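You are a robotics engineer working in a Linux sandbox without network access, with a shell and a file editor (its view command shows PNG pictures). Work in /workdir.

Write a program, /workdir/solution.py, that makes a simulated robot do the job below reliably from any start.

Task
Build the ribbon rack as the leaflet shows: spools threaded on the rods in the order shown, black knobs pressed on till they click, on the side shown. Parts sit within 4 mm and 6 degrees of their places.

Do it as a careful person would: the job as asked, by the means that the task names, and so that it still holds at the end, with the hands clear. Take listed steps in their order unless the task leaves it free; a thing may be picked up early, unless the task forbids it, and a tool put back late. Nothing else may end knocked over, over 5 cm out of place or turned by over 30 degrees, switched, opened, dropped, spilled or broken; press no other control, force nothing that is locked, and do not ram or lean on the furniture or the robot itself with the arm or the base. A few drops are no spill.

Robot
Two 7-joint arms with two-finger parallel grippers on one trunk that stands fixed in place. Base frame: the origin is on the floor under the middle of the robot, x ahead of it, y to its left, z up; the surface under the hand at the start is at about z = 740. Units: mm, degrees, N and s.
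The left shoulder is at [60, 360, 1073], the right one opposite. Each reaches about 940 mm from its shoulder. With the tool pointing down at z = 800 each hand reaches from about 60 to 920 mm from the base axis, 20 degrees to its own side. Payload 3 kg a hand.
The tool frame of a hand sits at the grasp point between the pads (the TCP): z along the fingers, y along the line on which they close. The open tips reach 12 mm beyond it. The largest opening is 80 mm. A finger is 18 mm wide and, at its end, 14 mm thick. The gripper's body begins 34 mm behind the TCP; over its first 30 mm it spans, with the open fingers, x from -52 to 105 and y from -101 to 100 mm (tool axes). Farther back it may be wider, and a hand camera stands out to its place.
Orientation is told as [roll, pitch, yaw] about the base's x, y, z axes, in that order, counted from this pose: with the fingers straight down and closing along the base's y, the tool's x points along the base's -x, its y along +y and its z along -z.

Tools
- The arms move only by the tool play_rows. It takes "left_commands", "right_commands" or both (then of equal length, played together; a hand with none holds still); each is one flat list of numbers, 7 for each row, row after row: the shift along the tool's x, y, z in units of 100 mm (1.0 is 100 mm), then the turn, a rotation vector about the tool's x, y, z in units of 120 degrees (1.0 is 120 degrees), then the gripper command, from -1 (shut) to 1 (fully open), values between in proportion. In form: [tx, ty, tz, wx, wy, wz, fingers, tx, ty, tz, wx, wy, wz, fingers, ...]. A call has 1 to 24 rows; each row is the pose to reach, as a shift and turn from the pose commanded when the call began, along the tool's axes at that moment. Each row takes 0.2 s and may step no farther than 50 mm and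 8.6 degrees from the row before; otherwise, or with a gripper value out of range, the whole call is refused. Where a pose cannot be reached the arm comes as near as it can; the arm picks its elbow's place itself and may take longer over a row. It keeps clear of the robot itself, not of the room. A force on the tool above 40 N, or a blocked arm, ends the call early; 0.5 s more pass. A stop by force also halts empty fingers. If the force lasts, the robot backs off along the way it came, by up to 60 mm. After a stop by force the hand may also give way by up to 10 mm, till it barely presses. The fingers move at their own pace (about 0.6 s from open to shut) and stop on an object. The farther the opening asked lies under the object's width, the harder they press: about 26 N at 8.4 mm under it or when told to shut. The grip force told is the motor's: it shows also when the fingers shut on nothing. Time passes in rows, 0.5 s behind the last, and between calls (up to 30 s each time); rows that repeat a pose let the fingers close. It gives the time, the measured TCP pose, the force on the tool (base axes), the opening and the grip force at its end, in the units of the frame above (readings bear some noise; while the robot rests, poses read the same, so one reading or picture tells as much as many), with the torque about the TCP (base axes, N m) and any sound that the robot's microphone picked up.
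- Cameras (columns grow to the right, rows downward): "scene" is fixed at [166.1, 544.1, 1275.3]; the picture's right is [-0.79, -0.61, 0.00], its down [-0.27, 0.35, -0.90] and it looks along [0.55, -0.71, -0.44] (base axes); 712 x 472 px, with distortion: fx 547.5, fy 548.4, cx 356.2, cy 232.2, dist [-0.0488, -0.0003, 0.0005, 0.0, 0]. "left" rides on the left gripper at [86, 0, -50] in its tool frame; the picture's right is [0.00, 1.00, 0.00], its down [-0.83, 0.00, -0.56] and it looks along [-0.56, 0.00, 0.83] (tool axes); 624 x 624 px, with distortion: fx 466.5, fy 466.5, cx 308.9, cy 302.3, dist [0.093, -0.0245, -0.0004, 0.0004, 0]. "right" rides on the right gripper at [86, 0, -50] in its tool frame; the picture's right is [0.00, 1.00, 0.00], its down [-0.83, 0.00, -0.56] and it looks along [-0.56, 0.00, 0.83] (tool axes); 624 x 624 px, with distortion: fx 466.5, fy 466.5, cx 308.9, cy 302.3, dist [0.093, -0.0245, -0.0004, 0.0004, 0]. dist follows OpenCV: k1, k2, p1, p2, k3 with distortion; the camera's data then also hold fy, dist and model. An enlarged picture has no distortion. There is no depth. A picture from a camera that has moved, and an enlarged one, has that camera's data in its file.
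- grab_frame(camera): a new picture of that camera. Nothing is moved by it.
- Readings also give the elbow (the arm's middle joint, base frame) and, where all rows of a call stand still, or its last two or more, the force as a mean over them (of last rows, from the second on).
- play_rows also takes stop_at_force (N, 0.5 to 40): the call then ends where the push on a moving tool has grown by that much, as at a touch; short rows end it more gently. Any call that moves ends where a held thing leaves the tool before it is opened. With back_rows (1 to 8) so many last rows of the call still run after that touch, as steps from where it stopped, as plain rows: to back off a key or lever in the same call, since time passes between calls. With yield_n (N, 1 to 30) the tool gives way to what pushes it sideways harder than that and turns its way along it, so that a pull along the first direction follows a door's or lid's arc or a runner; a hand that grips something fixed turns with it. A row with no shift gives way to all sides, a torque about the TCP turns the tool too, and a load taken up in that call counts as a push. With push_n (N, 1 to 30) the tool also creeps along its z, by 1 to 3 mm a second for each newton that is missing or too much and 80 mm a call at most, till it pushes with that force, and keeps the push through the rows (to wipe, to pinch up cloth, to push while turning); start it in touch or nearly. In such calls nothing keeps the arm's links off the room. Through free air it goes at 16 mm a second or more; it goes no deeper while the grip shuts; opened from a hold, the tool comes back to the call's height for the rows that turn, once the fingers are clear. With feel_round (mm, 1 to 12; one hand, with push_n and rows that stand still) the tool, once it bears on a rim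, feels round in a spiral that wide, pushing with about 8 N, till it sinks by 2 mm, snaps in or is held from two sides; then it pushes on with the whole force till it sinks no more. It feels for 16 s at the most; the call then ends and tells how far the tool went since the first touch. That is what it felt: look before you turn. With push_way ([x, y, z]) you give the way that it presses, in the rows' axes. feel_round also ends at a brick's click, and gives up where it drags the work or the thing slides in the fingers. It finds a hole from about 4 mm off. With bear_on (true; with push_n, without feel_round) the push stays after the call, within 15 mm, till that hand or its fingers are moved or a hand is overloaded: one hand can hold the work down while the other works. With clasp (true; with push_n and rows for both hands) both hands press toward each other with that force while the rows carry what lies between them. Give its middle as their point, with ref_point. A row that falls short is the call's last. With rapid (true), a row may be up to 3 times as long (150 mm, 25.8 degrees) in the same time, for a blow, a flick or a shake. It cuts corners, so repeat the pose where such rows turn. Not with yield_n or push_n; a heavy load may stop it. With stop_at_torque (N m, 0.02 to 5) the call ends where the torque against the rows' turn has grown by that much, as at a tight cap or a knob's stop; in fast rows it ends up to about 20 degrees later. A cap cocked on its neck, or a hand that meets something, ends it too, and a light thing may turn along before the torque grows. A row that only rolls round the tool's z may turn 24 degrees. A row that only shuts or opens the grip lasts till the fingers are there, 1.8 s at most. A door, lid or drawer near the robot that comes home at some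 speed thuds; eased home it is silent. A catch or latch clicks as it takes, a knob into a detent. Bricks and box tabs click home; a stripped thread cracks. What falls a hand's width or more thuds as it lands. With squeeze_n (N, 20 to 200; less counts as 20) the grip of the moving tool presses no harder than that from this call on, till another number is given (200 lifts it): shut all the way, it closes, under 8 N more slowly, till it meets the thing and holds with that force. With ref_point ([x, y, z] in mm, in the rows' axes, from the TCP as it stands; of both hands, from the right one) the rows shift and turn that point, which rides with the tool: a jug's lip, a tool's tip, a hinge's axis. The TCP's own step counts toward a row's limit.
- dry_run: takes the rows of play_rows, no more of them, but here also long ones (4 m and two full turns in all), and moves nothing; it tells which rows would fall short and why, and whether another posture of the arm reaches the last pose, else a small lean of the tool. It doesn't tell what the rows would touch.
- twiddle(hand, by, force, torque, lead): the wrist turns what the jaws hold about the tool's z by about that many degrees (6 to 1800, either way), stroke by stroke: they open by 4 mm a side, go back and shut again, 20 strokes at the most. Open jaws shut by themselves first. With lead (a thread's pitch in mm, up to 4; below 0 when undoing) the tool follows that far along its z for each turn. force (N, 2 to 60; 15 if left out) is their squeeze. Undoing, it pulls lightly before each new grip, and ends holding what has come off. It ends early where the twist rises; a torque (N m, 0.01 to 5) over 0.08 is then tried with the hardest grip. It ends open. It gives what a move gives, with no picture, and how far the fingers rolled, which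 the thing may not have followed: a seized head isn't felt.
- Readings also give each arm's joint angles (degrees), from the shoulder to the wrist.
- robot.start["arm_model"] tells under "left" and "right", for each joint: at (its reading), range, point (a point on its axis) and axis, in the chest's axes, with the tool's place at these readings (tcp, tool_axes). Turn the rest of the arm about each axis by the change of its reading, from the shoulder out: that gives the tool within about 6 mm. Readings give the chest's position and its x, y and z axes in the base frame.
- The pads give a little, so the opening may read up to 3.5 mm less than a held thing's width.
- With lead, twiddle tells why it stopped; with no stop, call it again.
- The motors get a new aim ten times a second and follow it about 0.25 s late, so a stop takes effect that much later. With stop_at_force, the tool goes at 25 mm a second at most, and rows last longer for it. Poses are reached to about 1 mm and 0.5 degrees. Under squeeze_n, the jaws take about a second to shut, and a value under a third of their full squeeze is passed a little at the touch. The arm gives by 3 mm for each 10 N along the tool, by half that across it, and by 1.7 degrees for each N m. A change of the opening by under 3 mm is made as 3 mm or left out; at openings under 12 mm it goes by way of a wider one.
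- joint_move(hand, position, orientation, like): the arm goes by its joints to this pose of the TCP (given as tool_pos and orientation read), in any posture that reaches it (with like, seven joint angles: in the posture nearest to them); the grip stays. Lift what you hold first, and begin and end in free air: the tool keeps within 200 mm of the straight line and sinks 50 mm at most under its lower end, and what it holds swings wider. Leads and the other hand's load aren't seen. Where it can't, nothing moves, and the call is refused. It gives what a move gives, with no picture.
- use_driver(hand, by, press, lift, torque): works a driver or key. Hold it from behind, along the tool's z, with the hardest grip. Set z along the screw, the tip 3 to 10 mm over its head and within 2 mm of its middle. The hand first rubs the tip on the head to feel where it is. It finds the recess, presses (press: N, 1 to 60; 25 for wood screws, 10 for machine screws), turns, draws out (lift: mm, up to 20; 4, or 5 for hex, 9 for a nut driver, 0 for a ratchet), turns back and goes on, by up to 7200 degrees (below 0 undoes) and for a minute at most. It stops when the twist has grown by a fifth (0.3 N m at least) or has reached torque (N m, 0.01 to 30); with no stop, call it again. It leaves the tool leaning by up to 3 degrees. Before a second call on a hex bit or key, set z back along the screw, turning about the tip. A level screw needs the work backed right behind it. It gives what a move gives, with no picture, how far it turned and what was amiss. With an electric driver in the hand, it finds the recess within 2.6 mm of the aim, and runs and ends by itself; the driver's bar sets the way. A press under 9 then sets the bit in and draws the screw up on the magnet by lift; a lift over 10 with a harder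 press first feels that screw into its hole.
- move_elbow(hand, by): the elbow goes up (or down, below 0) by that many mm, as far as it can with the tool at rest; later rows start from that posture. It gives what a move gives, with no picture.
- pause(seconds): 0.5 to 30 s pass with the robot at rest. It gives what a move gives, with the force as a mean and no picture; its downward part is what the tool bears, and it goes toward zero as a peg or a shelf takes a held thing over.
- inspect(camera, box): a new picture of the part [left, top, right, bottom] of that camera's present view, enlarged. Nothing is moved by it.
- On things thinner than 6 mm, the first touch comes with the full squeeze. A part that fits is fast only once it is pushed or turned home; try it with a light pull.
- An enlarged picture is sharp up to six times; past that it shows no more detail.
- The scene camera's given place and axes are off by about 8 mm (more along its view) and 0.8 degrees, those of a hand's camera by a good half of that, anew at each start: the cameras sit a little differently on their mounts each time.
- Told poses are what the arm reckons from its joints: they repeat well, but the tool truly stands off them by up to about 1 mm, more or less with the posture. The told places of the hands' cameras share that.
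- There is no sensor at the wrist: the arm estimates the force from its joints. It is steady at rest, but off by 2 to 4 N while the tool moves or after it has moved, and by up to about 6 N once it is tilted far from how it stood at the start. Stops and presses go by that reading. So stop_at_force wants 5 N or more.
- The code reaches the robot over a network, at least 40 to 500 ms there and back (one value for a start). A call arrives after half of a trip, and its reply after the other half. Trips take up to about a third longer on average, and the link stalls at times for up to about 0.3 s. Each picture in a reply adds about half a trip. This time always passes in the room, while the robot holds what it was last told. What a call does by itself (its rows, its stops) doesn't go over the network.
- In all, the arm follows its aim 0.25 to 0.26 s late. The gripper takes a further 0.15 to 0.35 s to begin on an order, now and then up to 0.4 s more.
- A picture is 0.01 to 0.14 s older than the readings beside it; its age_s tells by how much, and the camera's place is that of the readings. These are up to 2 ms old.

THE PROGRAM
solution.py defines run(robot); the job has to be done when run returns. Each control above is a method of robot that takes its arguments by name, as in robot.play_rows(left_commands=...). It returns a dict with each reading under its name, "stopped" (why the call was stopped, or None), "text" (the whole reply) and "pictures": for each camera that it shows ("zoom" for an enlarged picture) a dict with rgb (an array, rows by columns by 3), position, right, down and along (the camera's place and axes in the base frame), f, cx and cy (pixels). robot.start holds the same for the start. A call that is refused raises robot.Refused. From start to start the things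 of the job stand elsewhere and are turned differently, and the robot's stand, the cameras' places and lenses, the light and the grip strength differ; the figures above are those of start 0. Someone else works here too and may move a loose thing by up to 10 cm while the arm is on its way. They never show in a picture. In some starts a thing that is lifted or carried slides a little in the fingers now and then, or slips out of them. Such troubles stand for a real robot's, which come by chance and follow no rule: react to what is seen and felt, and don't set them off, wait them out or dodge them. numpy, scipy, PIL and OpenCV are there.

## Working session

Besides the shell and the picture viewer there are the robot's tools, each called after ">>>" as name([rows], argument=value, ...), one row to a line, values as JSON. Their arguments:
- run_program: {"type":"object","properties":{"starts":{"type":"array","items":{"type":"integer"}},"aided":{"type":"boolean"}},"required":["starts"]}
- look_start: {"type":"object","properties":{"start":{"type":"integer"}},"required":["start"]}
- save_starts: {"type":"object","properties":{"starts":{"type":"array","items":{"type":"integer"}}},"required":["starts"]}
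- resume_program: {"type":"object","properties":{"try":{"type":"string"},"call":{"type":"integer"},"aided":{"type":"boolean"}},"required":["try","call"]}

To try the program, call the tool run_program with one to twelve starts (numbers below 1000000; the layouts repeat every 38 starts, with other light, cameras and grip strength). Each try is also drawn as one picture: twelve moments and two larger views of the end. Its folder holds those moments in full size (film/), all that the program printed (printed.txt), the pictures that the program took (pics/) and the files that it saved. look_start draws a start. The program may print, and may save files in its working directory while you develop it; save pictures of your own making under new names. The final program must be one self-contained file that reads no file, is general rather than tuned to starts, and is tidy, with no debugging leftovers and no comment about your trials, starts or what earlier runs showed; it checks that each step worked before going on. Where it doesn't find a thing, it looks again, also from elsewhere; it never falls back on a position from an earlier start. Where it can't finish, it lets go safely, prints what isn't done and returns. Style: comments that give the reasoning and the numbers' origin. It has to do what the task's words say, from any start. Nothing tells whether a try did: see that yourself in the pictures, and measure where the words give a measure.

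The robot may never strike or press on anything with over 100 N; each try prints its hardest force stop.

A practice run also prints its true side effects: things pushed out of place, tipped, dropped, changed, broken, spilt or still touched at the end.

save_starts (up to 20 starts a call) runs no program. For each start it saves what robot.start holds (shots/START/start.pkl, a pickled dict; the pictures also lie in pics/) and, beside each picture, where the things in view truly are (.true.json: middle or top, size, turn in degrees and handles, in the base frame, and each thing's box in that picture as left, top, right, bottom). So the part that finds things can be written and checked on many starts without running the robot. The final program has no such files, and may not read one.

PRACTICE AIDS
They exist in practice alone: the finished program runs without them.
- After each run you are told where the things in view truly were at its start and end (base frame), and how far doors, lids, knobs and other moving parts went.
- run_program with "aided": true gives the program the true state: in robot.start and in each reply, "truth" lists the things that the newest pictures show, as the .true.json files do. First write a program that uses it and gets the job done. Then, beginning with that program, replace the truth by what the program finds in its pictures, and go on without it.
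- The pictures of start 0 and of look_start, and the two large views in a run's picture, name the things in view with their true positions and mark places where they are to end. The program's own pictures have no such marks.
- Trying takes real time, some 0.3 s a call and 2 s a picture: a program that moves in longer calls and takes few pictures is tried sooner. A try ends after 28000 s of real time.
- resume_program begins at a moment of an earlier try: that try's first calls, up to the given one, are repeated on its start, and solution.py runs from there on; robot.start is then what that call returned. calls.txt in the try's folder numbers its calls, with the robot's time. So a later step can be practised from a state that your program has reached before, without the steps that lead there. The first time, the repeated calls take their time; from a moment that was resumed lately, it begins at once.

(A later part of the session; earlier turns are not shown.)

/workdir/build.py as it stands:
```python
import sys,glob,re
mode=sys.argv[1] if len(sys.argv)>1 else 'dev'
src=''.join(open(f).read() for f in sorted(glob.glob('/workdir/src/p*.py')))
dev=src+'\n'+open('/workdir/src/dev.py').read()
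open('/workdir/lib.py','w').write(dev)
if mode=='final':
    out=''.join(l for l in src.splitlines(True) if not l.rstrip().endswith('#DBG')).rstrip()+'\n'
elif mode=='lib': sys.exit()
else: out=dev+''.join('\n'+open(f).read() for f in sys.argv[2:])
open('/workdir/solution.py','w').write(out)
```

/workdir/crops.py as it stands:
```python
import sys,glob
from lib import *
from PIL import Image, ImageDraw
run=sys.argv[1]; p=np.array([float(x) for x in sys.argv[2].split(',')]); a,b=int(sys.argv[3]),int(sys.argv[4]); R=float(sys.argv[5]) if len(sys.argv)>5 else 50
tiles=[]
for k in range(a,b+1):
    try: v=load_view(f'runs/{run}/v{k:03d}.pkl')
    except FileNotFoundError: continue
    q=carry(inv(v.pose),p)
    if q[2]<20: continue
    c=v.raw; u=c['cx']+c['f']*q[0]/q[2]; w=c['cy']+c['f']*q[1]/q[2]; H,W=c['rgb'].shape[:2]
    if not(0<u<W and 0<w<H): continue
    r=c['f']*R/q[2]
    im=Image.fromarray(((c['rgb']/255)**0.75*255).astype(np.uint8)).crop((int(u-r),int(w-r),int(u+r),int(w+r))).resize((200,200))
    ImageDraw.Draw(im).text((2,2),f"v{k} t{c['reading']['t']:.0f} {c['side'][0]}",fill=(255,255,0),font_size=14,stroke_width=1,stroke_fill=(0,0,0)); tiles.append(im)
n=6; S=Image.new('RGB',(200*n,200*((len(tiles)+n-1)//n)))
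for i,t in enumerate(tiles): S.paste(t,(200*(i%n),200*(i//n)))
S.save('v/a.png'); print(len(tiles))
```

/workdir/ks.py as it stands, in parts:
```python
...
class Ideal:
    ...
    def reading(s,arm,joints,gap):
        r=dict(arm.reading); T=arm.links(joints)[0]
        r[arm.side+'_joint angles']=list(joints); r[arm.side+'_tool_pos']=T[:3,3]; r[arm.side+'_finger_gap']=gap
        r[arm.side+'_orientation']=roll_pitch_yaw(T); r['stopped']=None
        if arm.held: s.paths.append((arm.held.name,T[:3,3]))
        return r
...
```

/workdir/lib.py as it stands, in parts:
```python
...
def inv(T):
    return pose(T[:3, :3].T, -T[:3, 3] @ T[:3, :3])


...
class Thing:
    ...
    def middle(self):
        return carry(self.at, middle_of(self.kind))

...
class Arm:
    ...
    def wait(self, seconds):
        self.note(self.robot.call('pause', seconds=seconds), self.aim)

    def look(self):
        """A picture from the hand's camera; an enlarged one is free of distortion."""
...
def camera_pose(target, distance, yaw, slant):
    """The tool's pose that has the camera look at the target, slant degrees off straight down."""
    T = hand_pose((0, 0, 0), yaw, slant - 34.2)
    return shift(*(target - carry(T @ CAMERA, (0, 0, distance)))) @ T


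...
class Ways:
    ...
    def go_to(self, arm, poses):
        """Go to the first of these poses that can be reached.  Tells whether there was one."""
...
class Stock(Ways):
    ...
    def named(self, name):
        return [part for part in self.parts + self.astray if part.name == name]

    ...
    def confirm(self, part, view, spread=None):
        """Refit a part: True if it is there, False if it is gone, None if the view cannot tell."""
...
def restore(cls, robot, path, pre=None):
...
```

View /workdir/v/a.png

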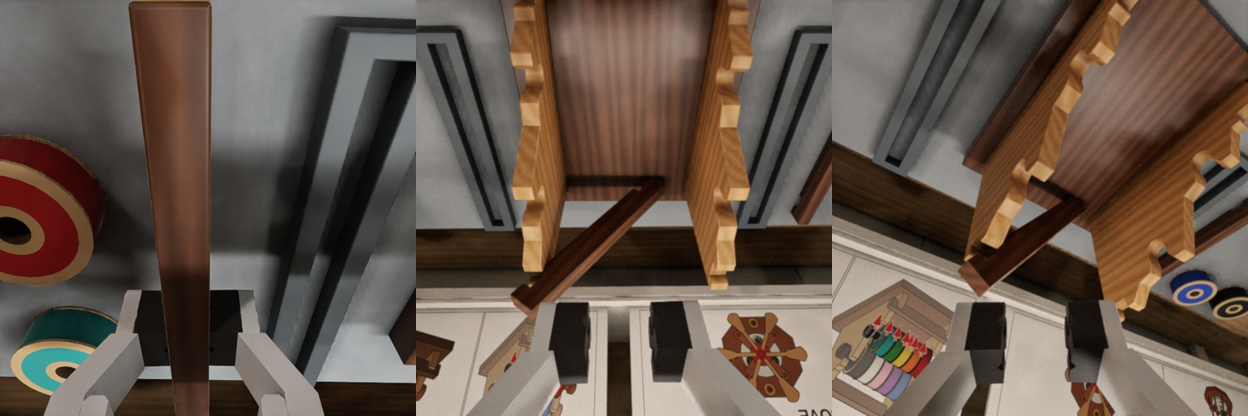

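```bash
cd /workdir && sed -i "s/t{c\['reading'\]\['t'\]:.0f}/c{c['call']}/" crops.py && python crops.py 041_start19 562.5,74.7,761 1 105 60
```

```text
19
```

View /workdir/v/a.png

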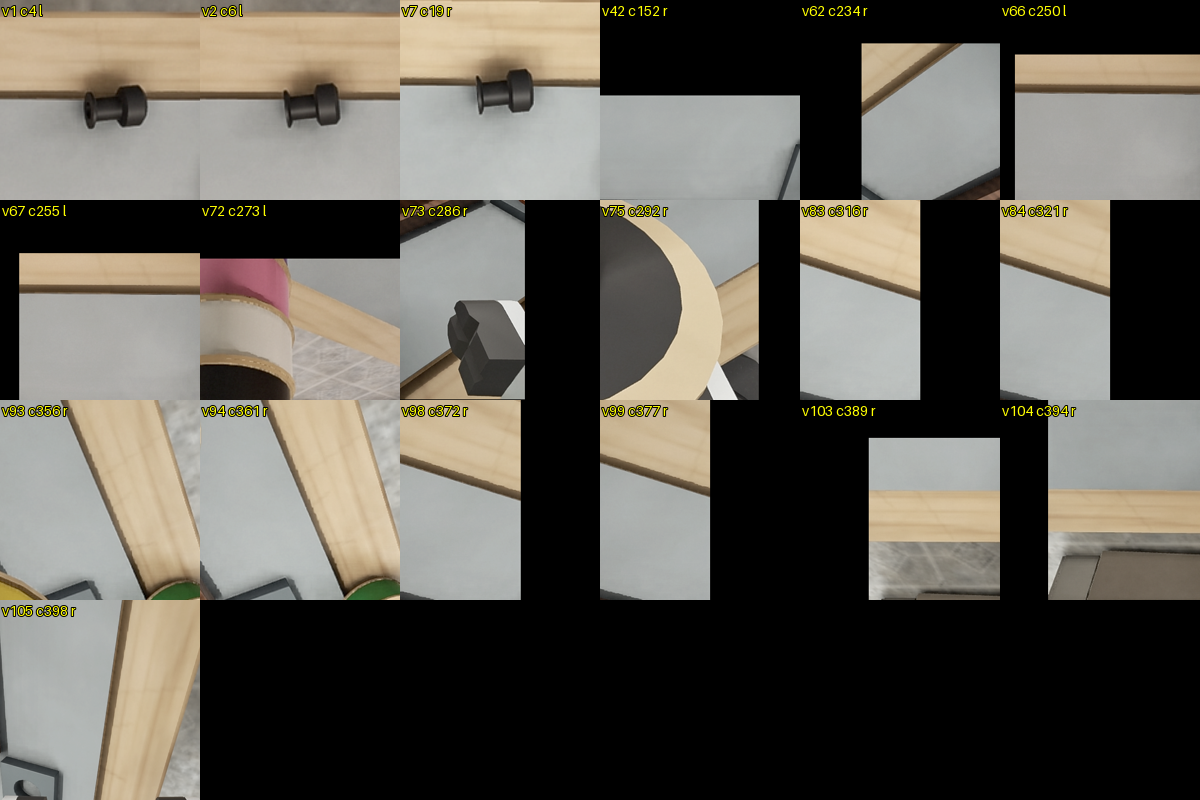

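```bash
cd /workdir && grep -n "heard" runs/041_start19/log.txt | cut -c1-330 | head; ls runs/041_start19/film; grep -n "" runs/041_start19/log.txt | sed -n '341,475p' | grep -E "swing|SLIDE|CHECK|pick" | cut -c1-150; grep -i -E "side effect|floor" runs/041_start19/*.txt | head -3 | cut -c1-300
```

```text
323:  fingers left 0 -> 22.8 grip 34.1 F [2.  0.2 0.6] {'heard': 'thud'}
719:  rows left [617.3 168.2 927.6] err [ -2.1  -1.  -13.    0.4  -0.5   0. ] F [ 0.6  1.  22.3] gap 0.0 [ 20  17  -1 118   1  44  18] {'stop_at_force': 32.0} {'heard': 'snap'}
00_0s.png
01_78s.png
02_135s.png
03_296s.png
04_460s.png
05_733s.png
06_1006s.png
07_1257s.png
08_1577s.png
09_2215s.png
10_2742s.png
11_3284s.png
341:CHECKPOINT 1 call 49 t 115.2 clock 539
343:pick side right cost 0.7 [ 13.   0.  93.   0. 170.   0.] 34 tool z [ 0.17  0.   -0.98] t 80.1
344:  swing left [545.5 439.5 950.4] err [-0.4  0.3  0.   0.2  0.2  0.2] gap 30.8 [ -2   1  -8 137   6  42 -15] dq 0.3 t 127.6 
345:  swing left [ 450.   479.3 1029.6] err [-0.  -1.   0.4  0.2 -0.2  0.1] gap 30.8 [-16 -21  -1 148   0  54 -17] dq 1.1 t 129.3 
347:  swing right [ 587.3 -245.2 1054.7] err [-0.1  0.6  0.7  0.2  0.1  0.1] gap 33.9 [ 10  -2   2 125  -2  53  14] dq 2.0 t 133.6 
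348:  swing right [ 676.1  -76.8 1035.4] err [-0.2  0.9  0.5  0.3  0.3  0. ] gap 33.9 [ 26  20   0 100  -6  52  28] dq 0.7 t 135.4 
349:  swing right [796.  -77.8 915.9] err [-0.2 -0.1 -0.   0.1  0.   0. ] gap 33.9 [22 49  0 70 -4 52 24] dq 0.6 t 137.5 
362:  swing right [783.5  -2.5 895.3] err [ 0.2  0.3  0.1  0.2 -0.1 -0.1] gap 11.9 [28 56 -1 60 -5 56 30] dq 1.4 t 149.0 
379:SLIDE [ 2.1 -0.1  0.3 -0.1 -0.3 -0.3]
382:  swing right [702.5 -54.4 945.7] err [-0.1  0.3 -0.1 -0.1  0.1 -0.1] gap 18.9 [ 20  31   5  96   3  43 -28] dq 0.3 t 171.8 
386:CHECKPOINT 2 call 77 t 171.8 clock 649
388:pick side left cost 0.0 [ 13.   0.  93.   0. 180.   0.] 34 tool z [ 0.  0. -1.] t 129.3
389:  swing right [ 608.4 -233.9 1023.3] err [-0.  -0.5 -0.4 -0.2 -0.1  0.1] gap 18.9 [ 15   3  -2 123   3  49 -15] dq 5.4 t 174.5 
390:  swing right [ 450.5 -359.2 1029.6] err [-0.5  0.5  0.4  0.2 -0.1  0. ] gap 18.9 [ -1 -25   1 151   0  54   0] dq 0.6 t 177.1 
391:  swing left [ 563.2  333.4 1013.7] err [ 1.2  1.3 -0.1 -0.2 -0.  -0. ] gap 30.8 [ -7   2   8 123   5  65  -1] dq 0.8 t 181.3 
392:  swing left [603.  128.  969.9] err [-0.6  0.2 -0.9  0.   0.2  0.1] gap 30.8 [ 4 26 16 98 12 77 15] dq 0.4 t 183.8 
393:  swing left [807.7 198.2 917.2] err [ 0.2 -0.1 -0.2  0.2 -0.  -0.1] gap 30.8 [11 50  2 66 -1 64 13] dq 0.3 t 186.6 
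407:  swing left [760.4 122.8 893.6] err [-0.   0.6  0.6  0.   0.1 -0.1] gap 11.9 [19 46  0 77  0 58 19] dq 0.4 t 199.7 
425:  swing left [701.1  69.  944.2] err [ 0.6  0.5  0.3 -0.   0.  -0. ] gap 18.9 [33 34 -8 91 -8 54 81] dq 1.9 t 220.2 
429:CHECKPOINT 3 call 104 t 220.2 clock 738
434:CHECKPOINT 4 call 104 t 220.2 clock 755
436:pick rail left cost 3.7 [-12.   0.  16.   0. 166.   0.] 28 tool z [ 0.24 -0.01 -0.97] t 220.2
437:  swing left [769.9 250.7 897.3] err [ 0.1 -0.1  0.3  0.1 -0.   0.1] gap 18.9 [ -6  36  16  98 -19  34  19] dq 0.9 t 248.1 
438:  swing left [769.6 251.  837.8] err [ 0.3  0.2 -0.3  0.1 -0.   0. ] gap 18.9 [ -4  42  13  98 -21  28  21] dq 1.3 t 249.3 
454:  swing left [757.2 250.5 929. ] err [ 0.2  0.4 -0.4  0.  -0.1 -0. ] gap 11.5 [ -5  31  16 101 -16  35  18] dq 0.7 t 263.6 
455:  swing left [817.6 169.4 923.9] err [ 0.1  0.2  0.7 -0.2  0.1  0. ] gap 11.5 [  4  48  14  72  -7  52 -28] dq 0.3 t 265.8 
456:  swing left [821.3  73.4 913.9] err [-0.3 -0.5  1.  -0.1 -0.1 -0.2] gap 11.5 [ 12  64  13  44   2  69 -73] dq 0.9 t 267.9 
469:  swing left [764.5 124.  943. ] err [ 0.1 -0.1 -0.2  0.2 -0.1 -0.1] gap 19.2 [ 11  43   9  74   0  63 -42] dq 0.4 t 282.6 
470:  swing left [664.7 191.7 924.2] err [-0.5 -0.2  0.3 -0.   0.1  0.1] gap 19.2 [ 10  25   6 106  -4  53 -10] dq 0.1 t 285.4 
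471:  swing left [ 753.    60.5 1003.7] err [ 0.   0.3 -0.1  0.2 -0.1  0.1] gap 19.2 [25 35 -1 80 -5 54 26] dq 0.3 t 288.1 
475:CHECKPOINT 5 call 128 t 288.1 clock 869
```

```bash
cd /workdir && python - <<'E'
from PIL import Image
ims=[Image.open(f'runs/041_start19/film/{n}.png').convert('RGB') for n in ('00_0s','01_78s','02_135s')]
print(ims[0].size)
W,H=ims[0].size
S=Image.new('RGB',(1260,420))
for i,im in enumerate(ims): S.paste(im.crop((int(W*.55),int(H*.48),int(W*.85),int(H*.48)+int(W*.3))).resize((420,420),Image.BICUBIC),(420*i,0))
S.save('v/a.png')
E
sed -n '185,194p;306,324p' runs/041_start19/log.txt | cut -c1-170; grep -n "spot knob" runs/041_start19/log.txt | head -12 | cut -c1-120
```

```text
(640, 400)
   spot knob [797.3 305.9 764.7] support 0.68 share 0.54 False
   spot knob [763.8 226.5 761. ] support 0.46 share 0.58 False
   spot knob [ 843.3 -187.6  761. ] support 0.58 share 0.19 False
   found knob [-236.9 -186.2   12. ] x [ 0.  0. -1.] z [-0.84  0.54 -0.  ]
   found knob [-232.3   14.9   12. ] x [-0. -0. -1.] z [ 0.11 -0.99  0.  ]
    ratio [0.33 0.82 0.56]
   confirm green support 0.94 share 1.0 True moved [-0.3  0.8 -0.8  1.  -1.4  0. ] at [543.  211.2 756.3]
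   confirm knob support 0.97 share 1.0 True moved [ 0.  -0.   0.8 -0.1 -0.   0. ] at [ 558.4 -126.2  761. ]
   confirm knob support 0.95 share 1.0 True moved [-0.  -0.5 -0.4  0.   0.   0. ] at [562.5  74.7 761. ]
   spot spool [ 645.9 -161.2  759. ] support 0.96 share 0.8 True
pick knob left cost 7.3 [  0.   6.   8.  69. -69.  69.] 40 tool z [ 0.14  0.22 -0.97] t 28.7
  swing right [ 589.8 -296.5 1003. ] err [-0.2 -0.3 -0.6 -0.2 -0.1 -0. ] gap 80.1 [  5   5   1 121   4  60  13] dq 1.1 t 78.2 
  swing right [ 449.6 -360.1 1030.2] err [ 0.4 -0.4 -0.2 -0.1  0.   0. ] gap 80.1 [ -1 -25   1 151   1  54   0] dq 0.5 t 80.1 
  fingers left 40 -> 39.9 grip 0.1 F [ 0.8 -0.1 -0.3] 
  swing left [ 621.6  221.1 1005.4] err [-0.5 -1.2  0.3 -0.2  0.2 -0.1] gap 39.9 [ 15  10   0 115  -8  58   4] dq 0.5 t 84.2 
  swing left [ 554.3 -146.9  900.7] err [ 0.5  1.6 -0.6 -0.  -0.   0. ] gap 39.9 [ 49  41  -1  82 -16  62  25] dq 0.7 t 87.0 
  swing left [ 553.9 -149.   840.5] err [-0.3 -0.4 -0.9 -0.   0.1  0. ] gap 39.9 [ 50  47  -1  82 -16  56  26] dq 0.8 t 89.0 
  view v012 call 34 seen-aim [-0.09 -0.68  0.44] [-0.02  0.05  0.06]
   confirm knob support 1.0 share 1.0 True moved [ 0.1 -0.1 -0.3  0.  -0.  -0. ] at [ 558.7 -126.5  760.9]
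    ratio [1.1  1.12 0.64]
   confirm yellow support 0.98 share 1.0 True moved [-0.2  0.2 -0.  -0.   0.   0. ] at [ 645.9 -161.2  759. ]
  rows left [ 558.6 -140.7  806.2] err [ 0.5  0.1 -0.4  0.   0.1  0. ] F [0.9 0.6 0.2] gap 39.9 [ 49  50  -1  82 -17  53  27] {'stop_at_force': 10.0} 
  view v013 call 36 seen-aim [-0.54  0.11  0.41] [-0.    0.05  0.05]
   confirm knob support 0.99 share 1.0 True moved [-0.3 -0.1  0.   0.  -0.  -0. ] at [ 558.8 -126.2  760.9]
    ratio [1.1  1.13 0.65]
   confirm yellow support 0.97 share 0.86 True moved [ 0.1  0.3 -0.   0.   0.  -0.1] at [ 646.  -160.9  759. ]
  rows left [ 564.5 -131.5  767.6] err [ 0.4  0.4 -0.3  0.1  0.1 -0. ] F [1.1 0.  1.7] gap 39.9 [ 48  54  -2  82 -17  50  27] {'stop_at_force': 10.0} 
  fingers left 0 -> 22.8 grip 34.1 F [2.  0.2 0.6] {'heard': 'thud'}
  rows left [ 564.8 -131.5  802.2] err [ 0.1  0.4  0.1  0.1  0.1 -0. ] F [ 1.7 -0.1 -0.8] gap 22.8 [ 48  50  -1  83 -17  52  26]  
180:   spot knob [563.   74.4 761. ] support 0.89 share 1.0 True
181:   spot knob [ 559.1 -126.7  761. ] support 0.95 share 0.71 True
182:   spot knob [ 767.9 -115.8  761. ] support 0.45 share 0.58 False
183:   spot knob [ 735.7 -130.1  761. ] support 0.47 share 1.0 False
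184:   spot knob [ 792.  -124.1  761. ] support 0.47 share 0.44 False
185:   spot knob [797.3 305.9 764.7] support 0.68 share 0.54 False
186:   spot knob [763.8 226.5 761. ] support 0.46 share 0.58 False
187:   spot knob [ 843.3 -187.6  761. ] support 0.58 share 0.19 False
940:   spot knob [581.  -51.3 765. ] support 0.21 share 0.9 False
941:   spot knob [899.7 374.9 764.6] support 0.87 share 0.22 False
942:   spot knob [574.6 -60.9 758.9] support 0.48 share 1.0 False
943:   spot knob [569.2 -50.1 761. ] support 0.34 share 1.0 False
```

View /workdir/v/a.png

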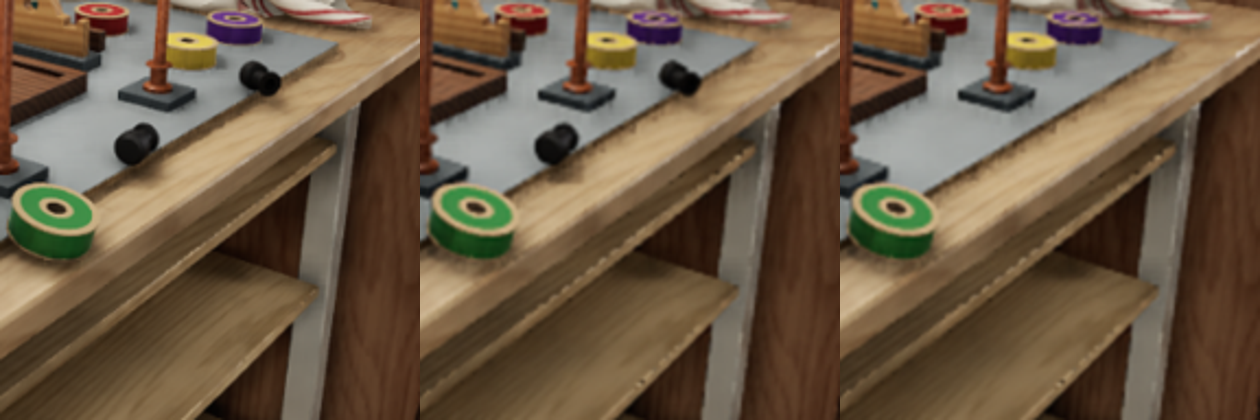

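```bash
cd /workdir && cat > x8.py <<'E'
def run(robot):
    w = restore(Builder, robot, '/workdir/runs/041_start19/state_0.pkl')
    knob = max(w.named('knob'), key=lambda k: k.middle[1])
    arm = w.arms[1]
    print(w.go_to(arm, [camera_pose(knob.middle, 220, 0, 20)]))
    for k in range(9):
        v = arm.look()
        ok = w.confirm(knob, v)
        print(arm.reading['t'], ok, (inv(w.mat.at) @ knob.at)[:3, 2:].T.round(2).tolist(), w.robot.heard)
        arm.wait(12)
E
python build.py dev x8.py
```

```text
(no output)
```

>>> resume_program(try="041_start19", call=27)

```text
start 19: the program ran to its end; ended at 172 s after 20 calls; force stops 0; side effects: none; picture: runs/043_start19/film.png
truly, at the start (base frame, mm): ribbon rack base middle [770.0, 60.0, 758.0], turned -90.0 degrees; notched rack side middle [795.0, 198.0, 811.0], turned -90.0 degrees; cross rail middle [800.0, 250.0, 759.0], turned -2.0 degrees; ribbon rod middle [615.0, 170.0, 822.0], turned -90.0 degrees; small red ribbon spool middle [762.0, -198.0, 759.0], turned -90.0 degrees; small orange ribbon spool middle [586.0, 301.0, 759.0], turned 26.0 degrees; small yellow ribbon spool middle [646.0, -161.0, 759.0], turned 10.0 degrees; small green ribbon spool middle [543.0, 212.0, 756.0], turned 98.0 degrees; small teal ribbon spool middle [856.0, -198.0, 759.0], turned -90.0 degrees; notched rack side middle [795.0, -78.0, 811.0], turned -90.0 degrees; cross rail middle [800.0, -130.0, 759.0], turned 2.0 degrees; ribbon rod middle [615.0, -50.0, 822.0], turned -90.0 degrees; small blue ribbon spool middle [821.0, 312.0, 759.0], turned -61.0 degrees; small purple ribbon spool middle [647.0, -263.0, 759.0], turned 111.0 degrees; small pink ribbon spool middle [720.0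, 400.0, 759.0], turned -90.0 degrees; small white ribbon spool middle [861.0, -286.0, 759.0], turned -177.0 degrees
truly, at the end (base frame, mm): ribbon rack base middle [770.0, 60.0, 758.0], turned -90.0 degrees; notched rack side middle [795.0, 198.0, 811.0], turned -90.0 degrees; cross rail middle [800.0, 250.0, 759.0], turned -2.0 degrees; ribbon rod middle [615.0, 170.0, 822.0], turned -90.0 degrees; small red ribbon spool middle [762.0, -198.0, 759.0], turned -90.0 degrees; small orange ribbon spool middle [586.0, 301.0, 759.0], turned 26.0 degrees; small yellow ribbon spool middle [646.0, -161.0, 759.0], turned 10.0 degrees; small green ribbon spool middle [543.0, 212.0, 756.0], turned 98.0 degrees; small teal ribbon spool middle [856.0, -198.0, 759.0], turned -90.0 degrees; notched rack side middle [795.0, -78.0, 811.0], turned -90.0 degrees; cross rail middle [800.0, -130.0, 759.0], turned 2.0 degrees; ribbon rod middle [615.0, -50.0, 822.0], turned -90.0 degrees; small blue ribbon spool middle [821.0, 312.0, 759.0], turned -61.0 degrees; small purple ribbon spool middle [647.0, -263.0, 759.0], turned 111.0 degrees; small pink ribbon spool middle [720.0, 400.0, 759.0], turned -90.0 degrees; small white ribbon spool middle [861.0, -286.0, 759.0], turned -177.0 degrees
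True
50.1 True [[0.11, -0.99, -0.0], [-234.48, 31.04, 12.0]] []
63.6 True [[0.11, -0.99, -0.0], [-234.0, 31.2, 12.0]] []
77.1 True [[0.11, -0.99, -0.0], [-233.99, 31.24, 12.0]] []
90.6 True [[0.11, -0.99, -0.0], [-234.0, 31.26, 12.0]] []
104.1 True [[0.11, -0.99, -0.0], [-233.99, 31.28, 12.0]] []
117.6 True [[0.11, -0.99, -0.0], [-233.99, 31.3, 12.0]] []
131.1 True [[0.11, -0.99, -0.0], [-234.01, 31.3, 12.0]] []
144.6 True [[0.11, -0.99, -0.0], [-234.0, 31.29, 12.0]] []
158.2 True [[0.11, -0.99, -0.0], [-234.0, 31.31, 12.0]] []
```

```bash
cd /workdir && sed -n 27,40p runs/041_start19/calls.txt; cat > x8.py <<'E'
def run(robot):
    from PIL import Image
    ims = []
    for k in range(8):
        r = robot.inspect(camera='scene', box=[330, 200, 630, 400])
        ims.append(Image.fromarray(np.asarray(r['pictures']['zoom']['rgb'])).resize((360, 240)))
        r = robot.pause(seconds=0.8); print(r['t'], r.get('heard'))
    S = Image.new('RGB', (1440, 480))
    for i, im in enumerate(ims): S.paste(im, (360 * (i % 4), 240 * (i // 4)))
    S.save('/workdir/v/a.png')
E
python build.py dev x8.py
```

```text
27 46.1 s inspect
28 78.2 s joint_move
29 80.1 s joint_move
30 81.6 s play_rows
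31 84.2 s joint_move
32 87.0 s joint_move
33 89.0 s joint_move
34 89.3 s inspect
35 92.2 s play_rows
36 92.5 s inspect
37 95.6 s play_rows
38 97.1 s play_rows
39 98.6 s play_rows
40 99.0 s inspect
```

>>> resume_program(try="041_start19", call=32)

```text
start 19: the program ran to its end; ended at 105 s after 16 calls; force stops 0; side effects: none; picture: runs/044_start19/film.png
truly, at the start (base frame, mm): ribbon rack base middle [770.0, 60.0, 758.0], turned -90.0 degrees; notched rack side middle [795.0, 198.0, 811.0], turned -90.0 degrees; cross rail middle [800.0, 250.0, 759.0], turned -2.0 degrees; ribbon rod middle [615.0, 170.0, 822.0], turned -90.0 degrees; small red ribbon spool middle [762.0, -198.0, 759.0], turned -90.0 degrees; small orange ribbon spool middle [586.0, 301.0, 759.0], turned 26.0 degrees; small yellow ribbon spool middle [646.0, -161.0, 759.0], turned 10.0 degrees; small green ribbon spool middle [543.0, 212.0, 756.0], turned 98.0 degrees; small teal ribbon spool middle [856.0, -198.0, 759.0], turned -90.0 degrees; notched rack side middle [795.0, -78.0, 811.0], turned -90.0 degrees; cross rail middle [800.0, -130.0, 759.0], turned 2.0 degrees; ribbon rod middle [615.0, -50.0, 822.0], turned -90.0 degrees; small blue ribbon spool middle [821.0, 312.0, 759.0], turned -61.0 degrees; small purple ribbon spool middle [647.0, -263.0, 759.0], turned 111.0 degrees; small pink ribbon spool middle [720.0, 400.0, 759.0], turned -90.0 degrees; small white ribbon spool middle [861.0, -286.0, 759.0], turned -177.0 degrees
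truly, at the end (base frame, mm): ribbon rack base middle [770.0, 60.0, 758.0], turned -90.0 degrees; notched rack side middle [795.0, 198.0, 811.0], turned -90.0 degrees; cross rail middle [800.0, 250.0, 759.0], turned -2.0 degrees; ribbon rod middle [615.0, 170.0, 822.0], turned -90.0 degrees; small red ribbon spool middle [762.0, -198.0, 759.0], turned -90.0 degrees; small orange ribbon spool middle [586.0, 301.0, 759.0], turned 26.0 degrees; small yellow ribbon spool middle [646.0, -161.0, 759.0], turned 10.0 degrees; small green ribbon spool middle [543.0, 212.0, 756.0], turned 98.0 degrees; small teal ribbon spool middle [856.0, -198.0, 759.0], turned -90.0 degrees; notched rack side middle [795.0, -78.0, 811.0], turned -90.0 degrees; cross rail middle [800.0, -130.0, 759.0], turned 2.0 degrees; ribbon rod middle [615.0, -50.0, 822.0], turned -90.0 degrees; small blue ribbon spool middle [821.0, 312.0, 759.0], turned -61.0 degrees; small purple ribbon spool middle [647.0, -263.0, 759.0], turned 111.0 degrees; small pink ribbon spool middle [720.0, 400.0, 759.0], turned -90.0 degrees; small white ribbon spool middle [861.0, -286.0, 759.0], turned -177.0 degrees
89.2 None
91.4 None
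93.6 None
95.8 None
98.1 None
100.3 None
102.5 None
104.7 None
```

View /workdir/v/a.png

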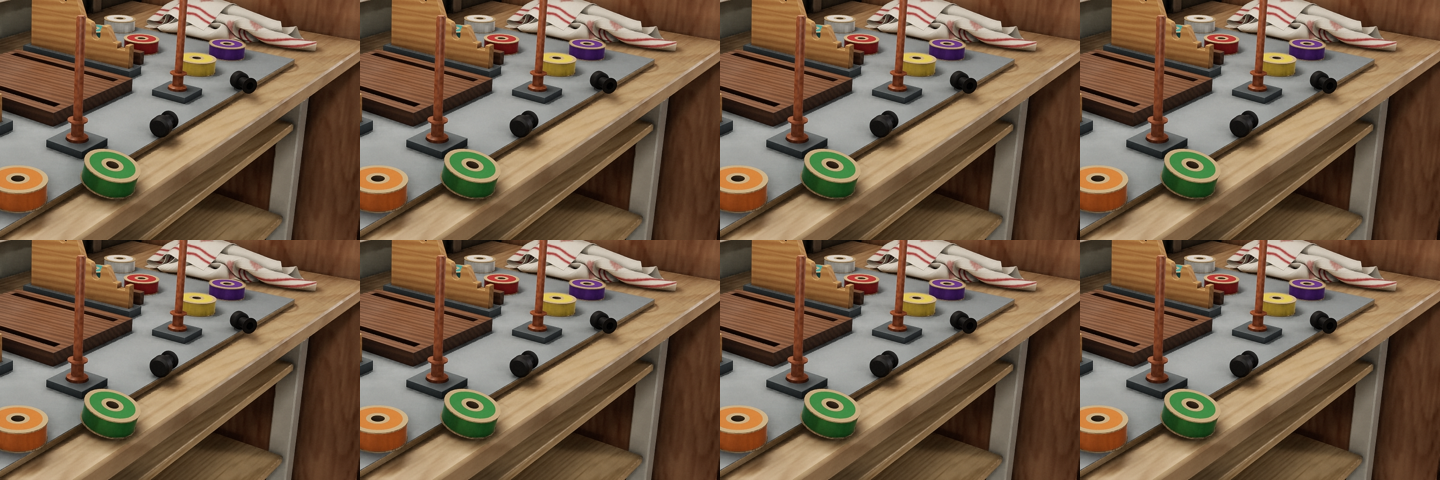

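```bash
cd /workdir && cat > x8.py <<'E'
def run(robot):
    from PIL import Image
    ims = []
    for k in range(8):
        r = robot.inspect(camera='scene', box=[330, 200, 630, 400])
        ims.append(Image.fromarray(np.asarray(r['pictures']['zoom']['rgb'])).resize((360, 240)))
        if k < 2: r = robot.pause(seconds=0.8)
        elif k < 6: r = robot.play_rows(left_commands=[0, 0, 0.1, 0, 0, 0, 0], stop_at_force=10)
        else: r = robot.play_rows(left_commands=[0, 0, 0, 0, 0, 0, -1])
        print(r['t'], r.get('heard'), r['left_tool_pos'])
    S = Image.new('RGB', (1440, 480))
    for i, im in enumerate(ims): S.paste(im, (360 * (i % 4), 240 * (i // 4)))
    S.save('/workdir/v/a.png')
E
python build.py dev x8.py
```

```text
(no output)
```

>>> resume_program(try="041_start19", call=36)

```text
start 19: the program ran to its end; ended at 109 s after 16 calls; force stops 0; side effects: ribbon knob is still touched; picture: runs/045_start19/film.png
truly, at the start (base frame, mm): ribbon rack base middle [770.0, 60.0, 758.0], turned -90.0 degrees; notched rack side middle [795.0, 198.0, 811.0], turned -90.0 degrees; cross rail middle [800.0, 250.0, 759.0], turned -2.0 degrees; ribbon rod middle [615.0, 170.0, 822.0], turned -90.0 degrees; small red ribbon spool middle [762.0, -198.0, 759.0], turned -90.0 degrees; small orange ribbon spool middle [586.0, 301.0, 759.0], turned 26.0 degrees; small yellow ribbon spool middle [646.0, -161.0, 759.0], turned 10.0 degrees; small green ribbon spool middle [543.0, 212.0, 756.0], turned 98.0 degrees; small teal ribbon spool middle [856.0, -198.0, 759.0], turned -90.0 degrees; notched rack side middle [795.0, -78.0, 811.0], turned -90.0 degrees; cross rail middle [800.0, -130.0, 759.0], turned 2.0 degrees; ribbon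 rod middle [615.0, -50.0, 822.0], turned -90.0 degrees; small blue ribbon spool middle [821.0, 312.0, 759.0], turned -61.0 degrees; small purple ribbon spool middle [647.0, -263.0, 759.0], turned 111.0 degrees; small pink ribbon spool middle [720.0, 400.0, 759.0], turned -90.0 degrees; small white ribbon spool middle [861.0, -286.0, 759.0], turned -177.0 degrees
truly, at the end (base frame, mm): ribbon rack base middle [770.0, 60.0, 758.0], turned -90.0 degrees; notched rack side middle [795.0, 198.0, 811.0], turned -90.0 degrees; cross rail middle [800.0, 250.0, 759.0], turned -2.0 degrees; ribbon rod middle [615.0, 170.0, 822.0], turned -90.0 degrees; small red ribbon spool middle [762.0, -198.0, 759.0], turned -90.0 degrees; small orange ribbon spool middle [586.0, 301.0, 759.0], turned 26.0 degrees; small yellow ribbon spool middle [646.0, -161.0, 759.0], turned 10.0 degrees; small green ribbon spool middle [543.0, 212.0, 756.0], turned 98.0 degrees; small teal ribbon spool middle [856.0, -198.0, 759.0], turned -90.0 degrees; notched rack side middle [795.0, -78.0, 811.0], turned -90.0 degrees; cross rail middle [800.0, -130.0, 759.0], turned 2.0 degrees; ribbon rod middle [615.0, -50.0, 822.0], turned -90.0 degrees; small blue ribbon spool middle [821.0, 312.0, 759.0], turned -61.0 degrees; small purple ribbon spool middle [647.0, -263.0, 759.0], turned 111.0 degrees; small pink ribbon spool middle [720.0, 400.0, 759.0], turned -90.0 degrees; small white ribbon spool middle [861.0, -286.0, 759.0], turned -177.0 degrees
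95.0 None [558.6, -141.0, 806.3]
97.2 None [558.6, -141.0, 806.3]
99.0 None [560.7, -139.1, 796.2]
100.9 None [561.5, -136.5, 786.1]
102.8 None [563.1, -134.3, 776.6]
104.7 None [564.0, -131.8, 767.7]
106.7 None [564.1, -131.8, 767.7]
108.4 None [564.1, -131.8, 767.7]
```

View /workdir/v/a.png

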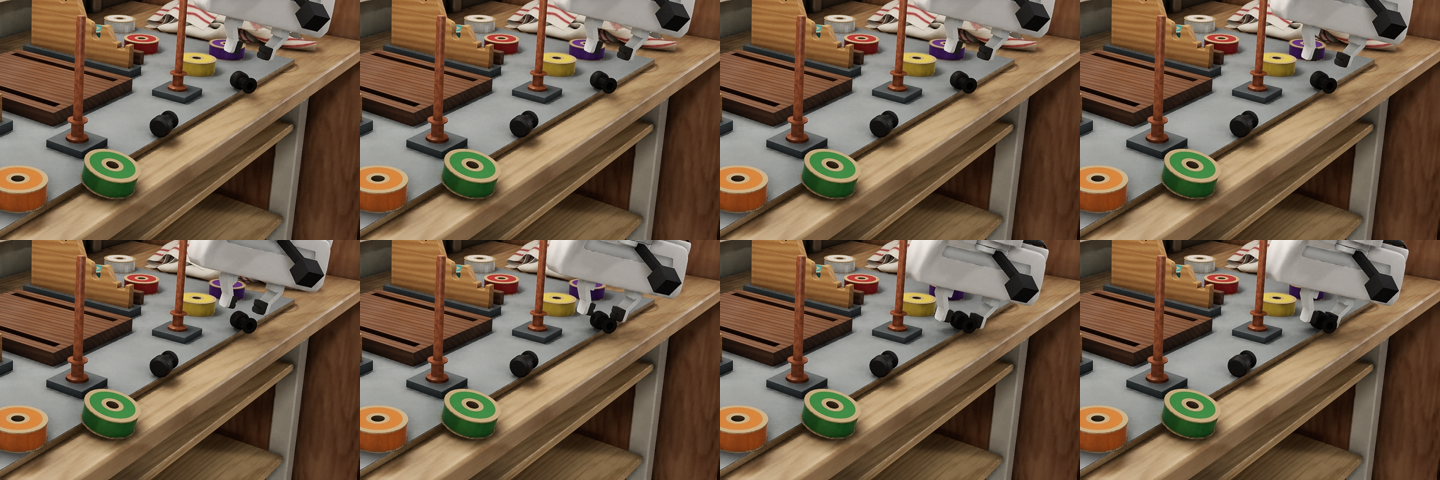

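```bash
cd /workdir && cat > x8.py <<'E'
def run(robot):
    from PIL import Image
    ims = []
    for k in range(4):
        r = robot.inspect(camera='scene', box=[330, 200, 630, 400])
        ims.append(Image.fromarray(np.asarray(r['pictures']['zoom']['rgb'])).resize((360, 240)))
        r = robot.pause(seconds=0.5)
        print(r['t'], r.get('heard'), r['left_tool_pos'])
    S = Image.new('RGB', (1440, 240))
    for i, im in enumerate(ims): S.paste(im, (360 * (i % 4), 240 * (i // 4)))
    S.save('/workdir/v/a.png')
    print(robot.start['t'], robot.start.get('heard'))
E
python build.py dev x8.py
```

```text
(no output)
```

>>> resume_program(try="041_start19", call=38)

```text
start 19: the program ran to its end; ended at 105 s after 8 calls; force stops 0; side effects: ribbon knob on the floor; ribbon knob is still touched; picture: runs/046_start19/film.png
truly, at the start (base frame, mm): ribbon rack base middle [770.0, 60.0, 758.0], turned -90.0 degrees; notched rack side middle [795.0, 198.0, 811.0], turned -90.0 degrees; cross rail middle [800.0, 250.0, 759.0], turned -2.0 degrees; ribbon rod middle [615.0, 170.0, 822.0], turned -90.0 degrees; small red ribbon spool middle [762.0, -198.0, 759.0], turned -90.0 degrees; small orange ribbon spool middle [586.0, 301.0, 759.0], turned 26.0 degrees; small yellow ribbon spool middle [646.0, -161.0, 759.0], turned 10.0 degrees; small green ribbon spool middle [543.0, 212.0, 756.0], turned 98.0 degrees; small teal ribbon spool middle [856.0, -198.0, 759.0], turned -90.0 degrees; notched rack side middle [795.0, -78.0, 811.0], turned -90.0 degrees; cross rail middle [800.0, -130.0, 759.0], turned 2.0 degrees; ribbon rod middle [615.0, -50.0, 822.0], turned -90.0 degrees; small blue ribbon spool middle [821.0,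 312.0, 759.0], turned -61.0 degrees; small purple ribbon spool middle [647.0, -263.0, 759.0], turned 111.0 degrees; small pink ribbon spool middle [720.0, 400.0, 759.0], turned -90.0 degrees; small white ribbon spool middle [861.0, -286.0, 759.0], turned -177.0 degrees
truly, at the end (base frame, mm): ribbon rack base middle [770.0, 60.0, 758.0], turned -90.0 degrees; notched rack side middle [795.0, 198.0, 811.0], turned -90.0 degrees; cross rail middle [800.0, 250.0, 759.0], turned -2.0 degrees; ribbon rod middle [615.0, 170.0, 822.0], turned -90.0 degrees; small red ribbon spool middle [762.0, -198.0, 759.0], turned -90.0 degrees; small orange ribbon spool middle [586.0, 301.0, 759.0], turned 26.0 degrees; small yellow ribbon spool middle [646.0, -161.0, 759.0], turned 10.0 degrees; small green ribbon spool middle [543.0, 212.0, 756.0], turned 98.0 degrees; small teal ribbon spool middle [856.0, -198.0, 759.0], turned -90.0 degrees; notched rack side middle [795.0, -78.0, 811.0], turned -90.0 degrees; cross rail middle [800.0, -130.0, 759.0], turned 2.0 degrees; ribbon rod middle [615.0, -50.0, 822.0], turned -90.0 degrees; small blue ribbon spool middle [821.0, 312.0, 759.0], turned -61.0 degrees; small purple ribbon spool middle [647.0, -263.0, 759.0], turned 111.0 degrees; small pink ribbon spool middle [720.0, 400.0, 759.0], turned -90.0 degrees; small white ribbon spool middle [861.0, -286.0, 759.0], turned -177.0 degrees
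99.0 None [564.4, -131.5, 767.7]
101.0 None [564.4, -131.5, 767.7]
102.9 None [564.4, -131.5, 767.7]
104.8 None [564.4, -131.5, 767.7]
97.1 thud
```

View /workdir/v/a.png

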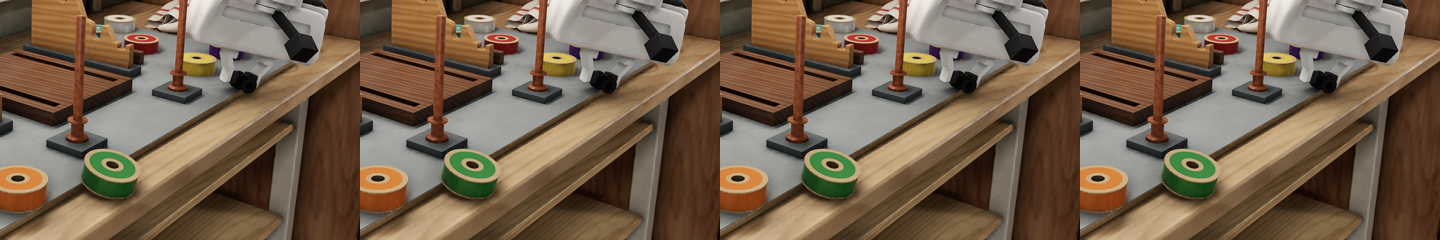

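```bash
cd /workdir && cat > x8.py <<'E'
def run(robot):
    from PIL import Image
    ims = []
    for k in range(4):
        r = robot.grab_frame(camera='scene')
        ims.append(r['pictures']['scene']['rgb']); print(r['t'], r.get('heard'))
    S = Image.new('RGB', (1440, 240))
    for i, im in enumerate(ims): S.paste(Image.fromarray(np.asarray(im)).crop((330, 200, 630, 400)).resize((360, 240)), (360 * (i % 4), 240 * (i // 4)))
    S.save('/workdir/v/a.png')
    print(robot.start['t'], robot.start.get('heard'), robot.start['text'][:600])
E
python build.py dev x8.py
```

```text
(no output)
```

>>> resume_program(try="041_start19", call=37)

```text
start 19: the program crashed; ended at 96 s after 1 calls; force stops 0; side effects: ribbon knob on the floor; ribbon board is still touched; picture: runs/047_start19/film.png
truly, at the start (base frame, mm): ribbon rack base middle [770.0, 60.0, 758.0], turned -90.0 degrees; notched rack side middle [795.0, 198.0, 811.0], turned -90.0 degrees; cross rail middle [800.0, 250.0, 759.0], turned -2.0 degrees; ribbon rod middle [615.0, 170.0, 822.0], turned -90.0 degrees; small red ribbon spool middle [762.0, -198.0, 759.0], turned -90.0 degrees; small orange ribbon spool middle [586.0, 301.0, 759.0], turned 26.0 degrees; small yellow ribbon spool middle [646.0, -161.0, 759.0], turned 10.0 degrees; small green ribbon spool middle [543.0, 212.0, 756.0], turned 98.0 degrees; small teal ribbon spool middle [856.0, -198.0, 759.0], turned -90.0 degrees; notched rack side middle [795.0, -78.0, 811.0], turned -90.0 degrees; cross rail middle [800.0, -130.0, 759.0], turned 2.0 degrees; ribbon rod middle [615.0, -50.0, 822.0], turned -90.0 degrees; small blue ribbon spool middle [821.0, 312.0, 759.0], turned -61.0 degrees; small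 purple ribbon spool middle [647.0, -263.0, 759.0], turned 111.0 degrees; small pink ribbon spool middle [720.0, 400.0, 759.0], turned -90.0 degrees; small white ribbon spool middle [861.0, -286.0, 759.0], turned -177.0 degrees
truly, at the end (base frame, mm): ribbon rack base middle [770.0, 60.0, 758.0], turned -90.0 degrees; notched rack side middle [795.0, 198.0, 811.0], turned -90.0 degrees; cross rail middle [800.0, 250.0, 759.0], turned -2.0 degrees; ribbon rod middle [615.0, 170.0, 822.0], turned -90.0 degrees; small red ribbon spool middle [762.0, -198.0, 759.0], turned -90.0 degrees; small orange ribbon spool middle [586.0, 301.0, 759.0], turned 26.0 degrees; small yellow ribbon spool middle [646.0, -161.0, 759.0], turned 10.0 degrees; small green ribbon spool middle [543.0, 212.0, 756.0], turned 98.0 degrees; small teal ribbon spool middle [856.0, -198.0, 759.0], turned -90.0 degrees; notched rack side middle [795.0, -78.0, 811.0], turned -90.0 degrees; cross rail middle [800.0, -130.0, 759.0], turned 2.0 degrees; ribbon rod middle [615.0, -50.0, 822.0], turned -90.0 degrees; small blue ribbon spool middle [821.0, 312.0, 759.0], turned -61.0 degrees; small purple ribbon spool middle [647.0, -263.0, 759.0], turned 111.0 degrees; small pink ribbon spool middle [720.0, 400.0, 759.0], turned -90.0 degrees; small white ribbon spool middle [861.0, -286.0, 759.0], turned -177.0 degrees
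Traceback (most recent call last):
  File "solution.py", line 2730, in run
    ims.append(r['pictures']['scene']['rgb']); print(r['t'], r.get('heard'))
                                                     ~^^^^^
KeyError: 't'
```

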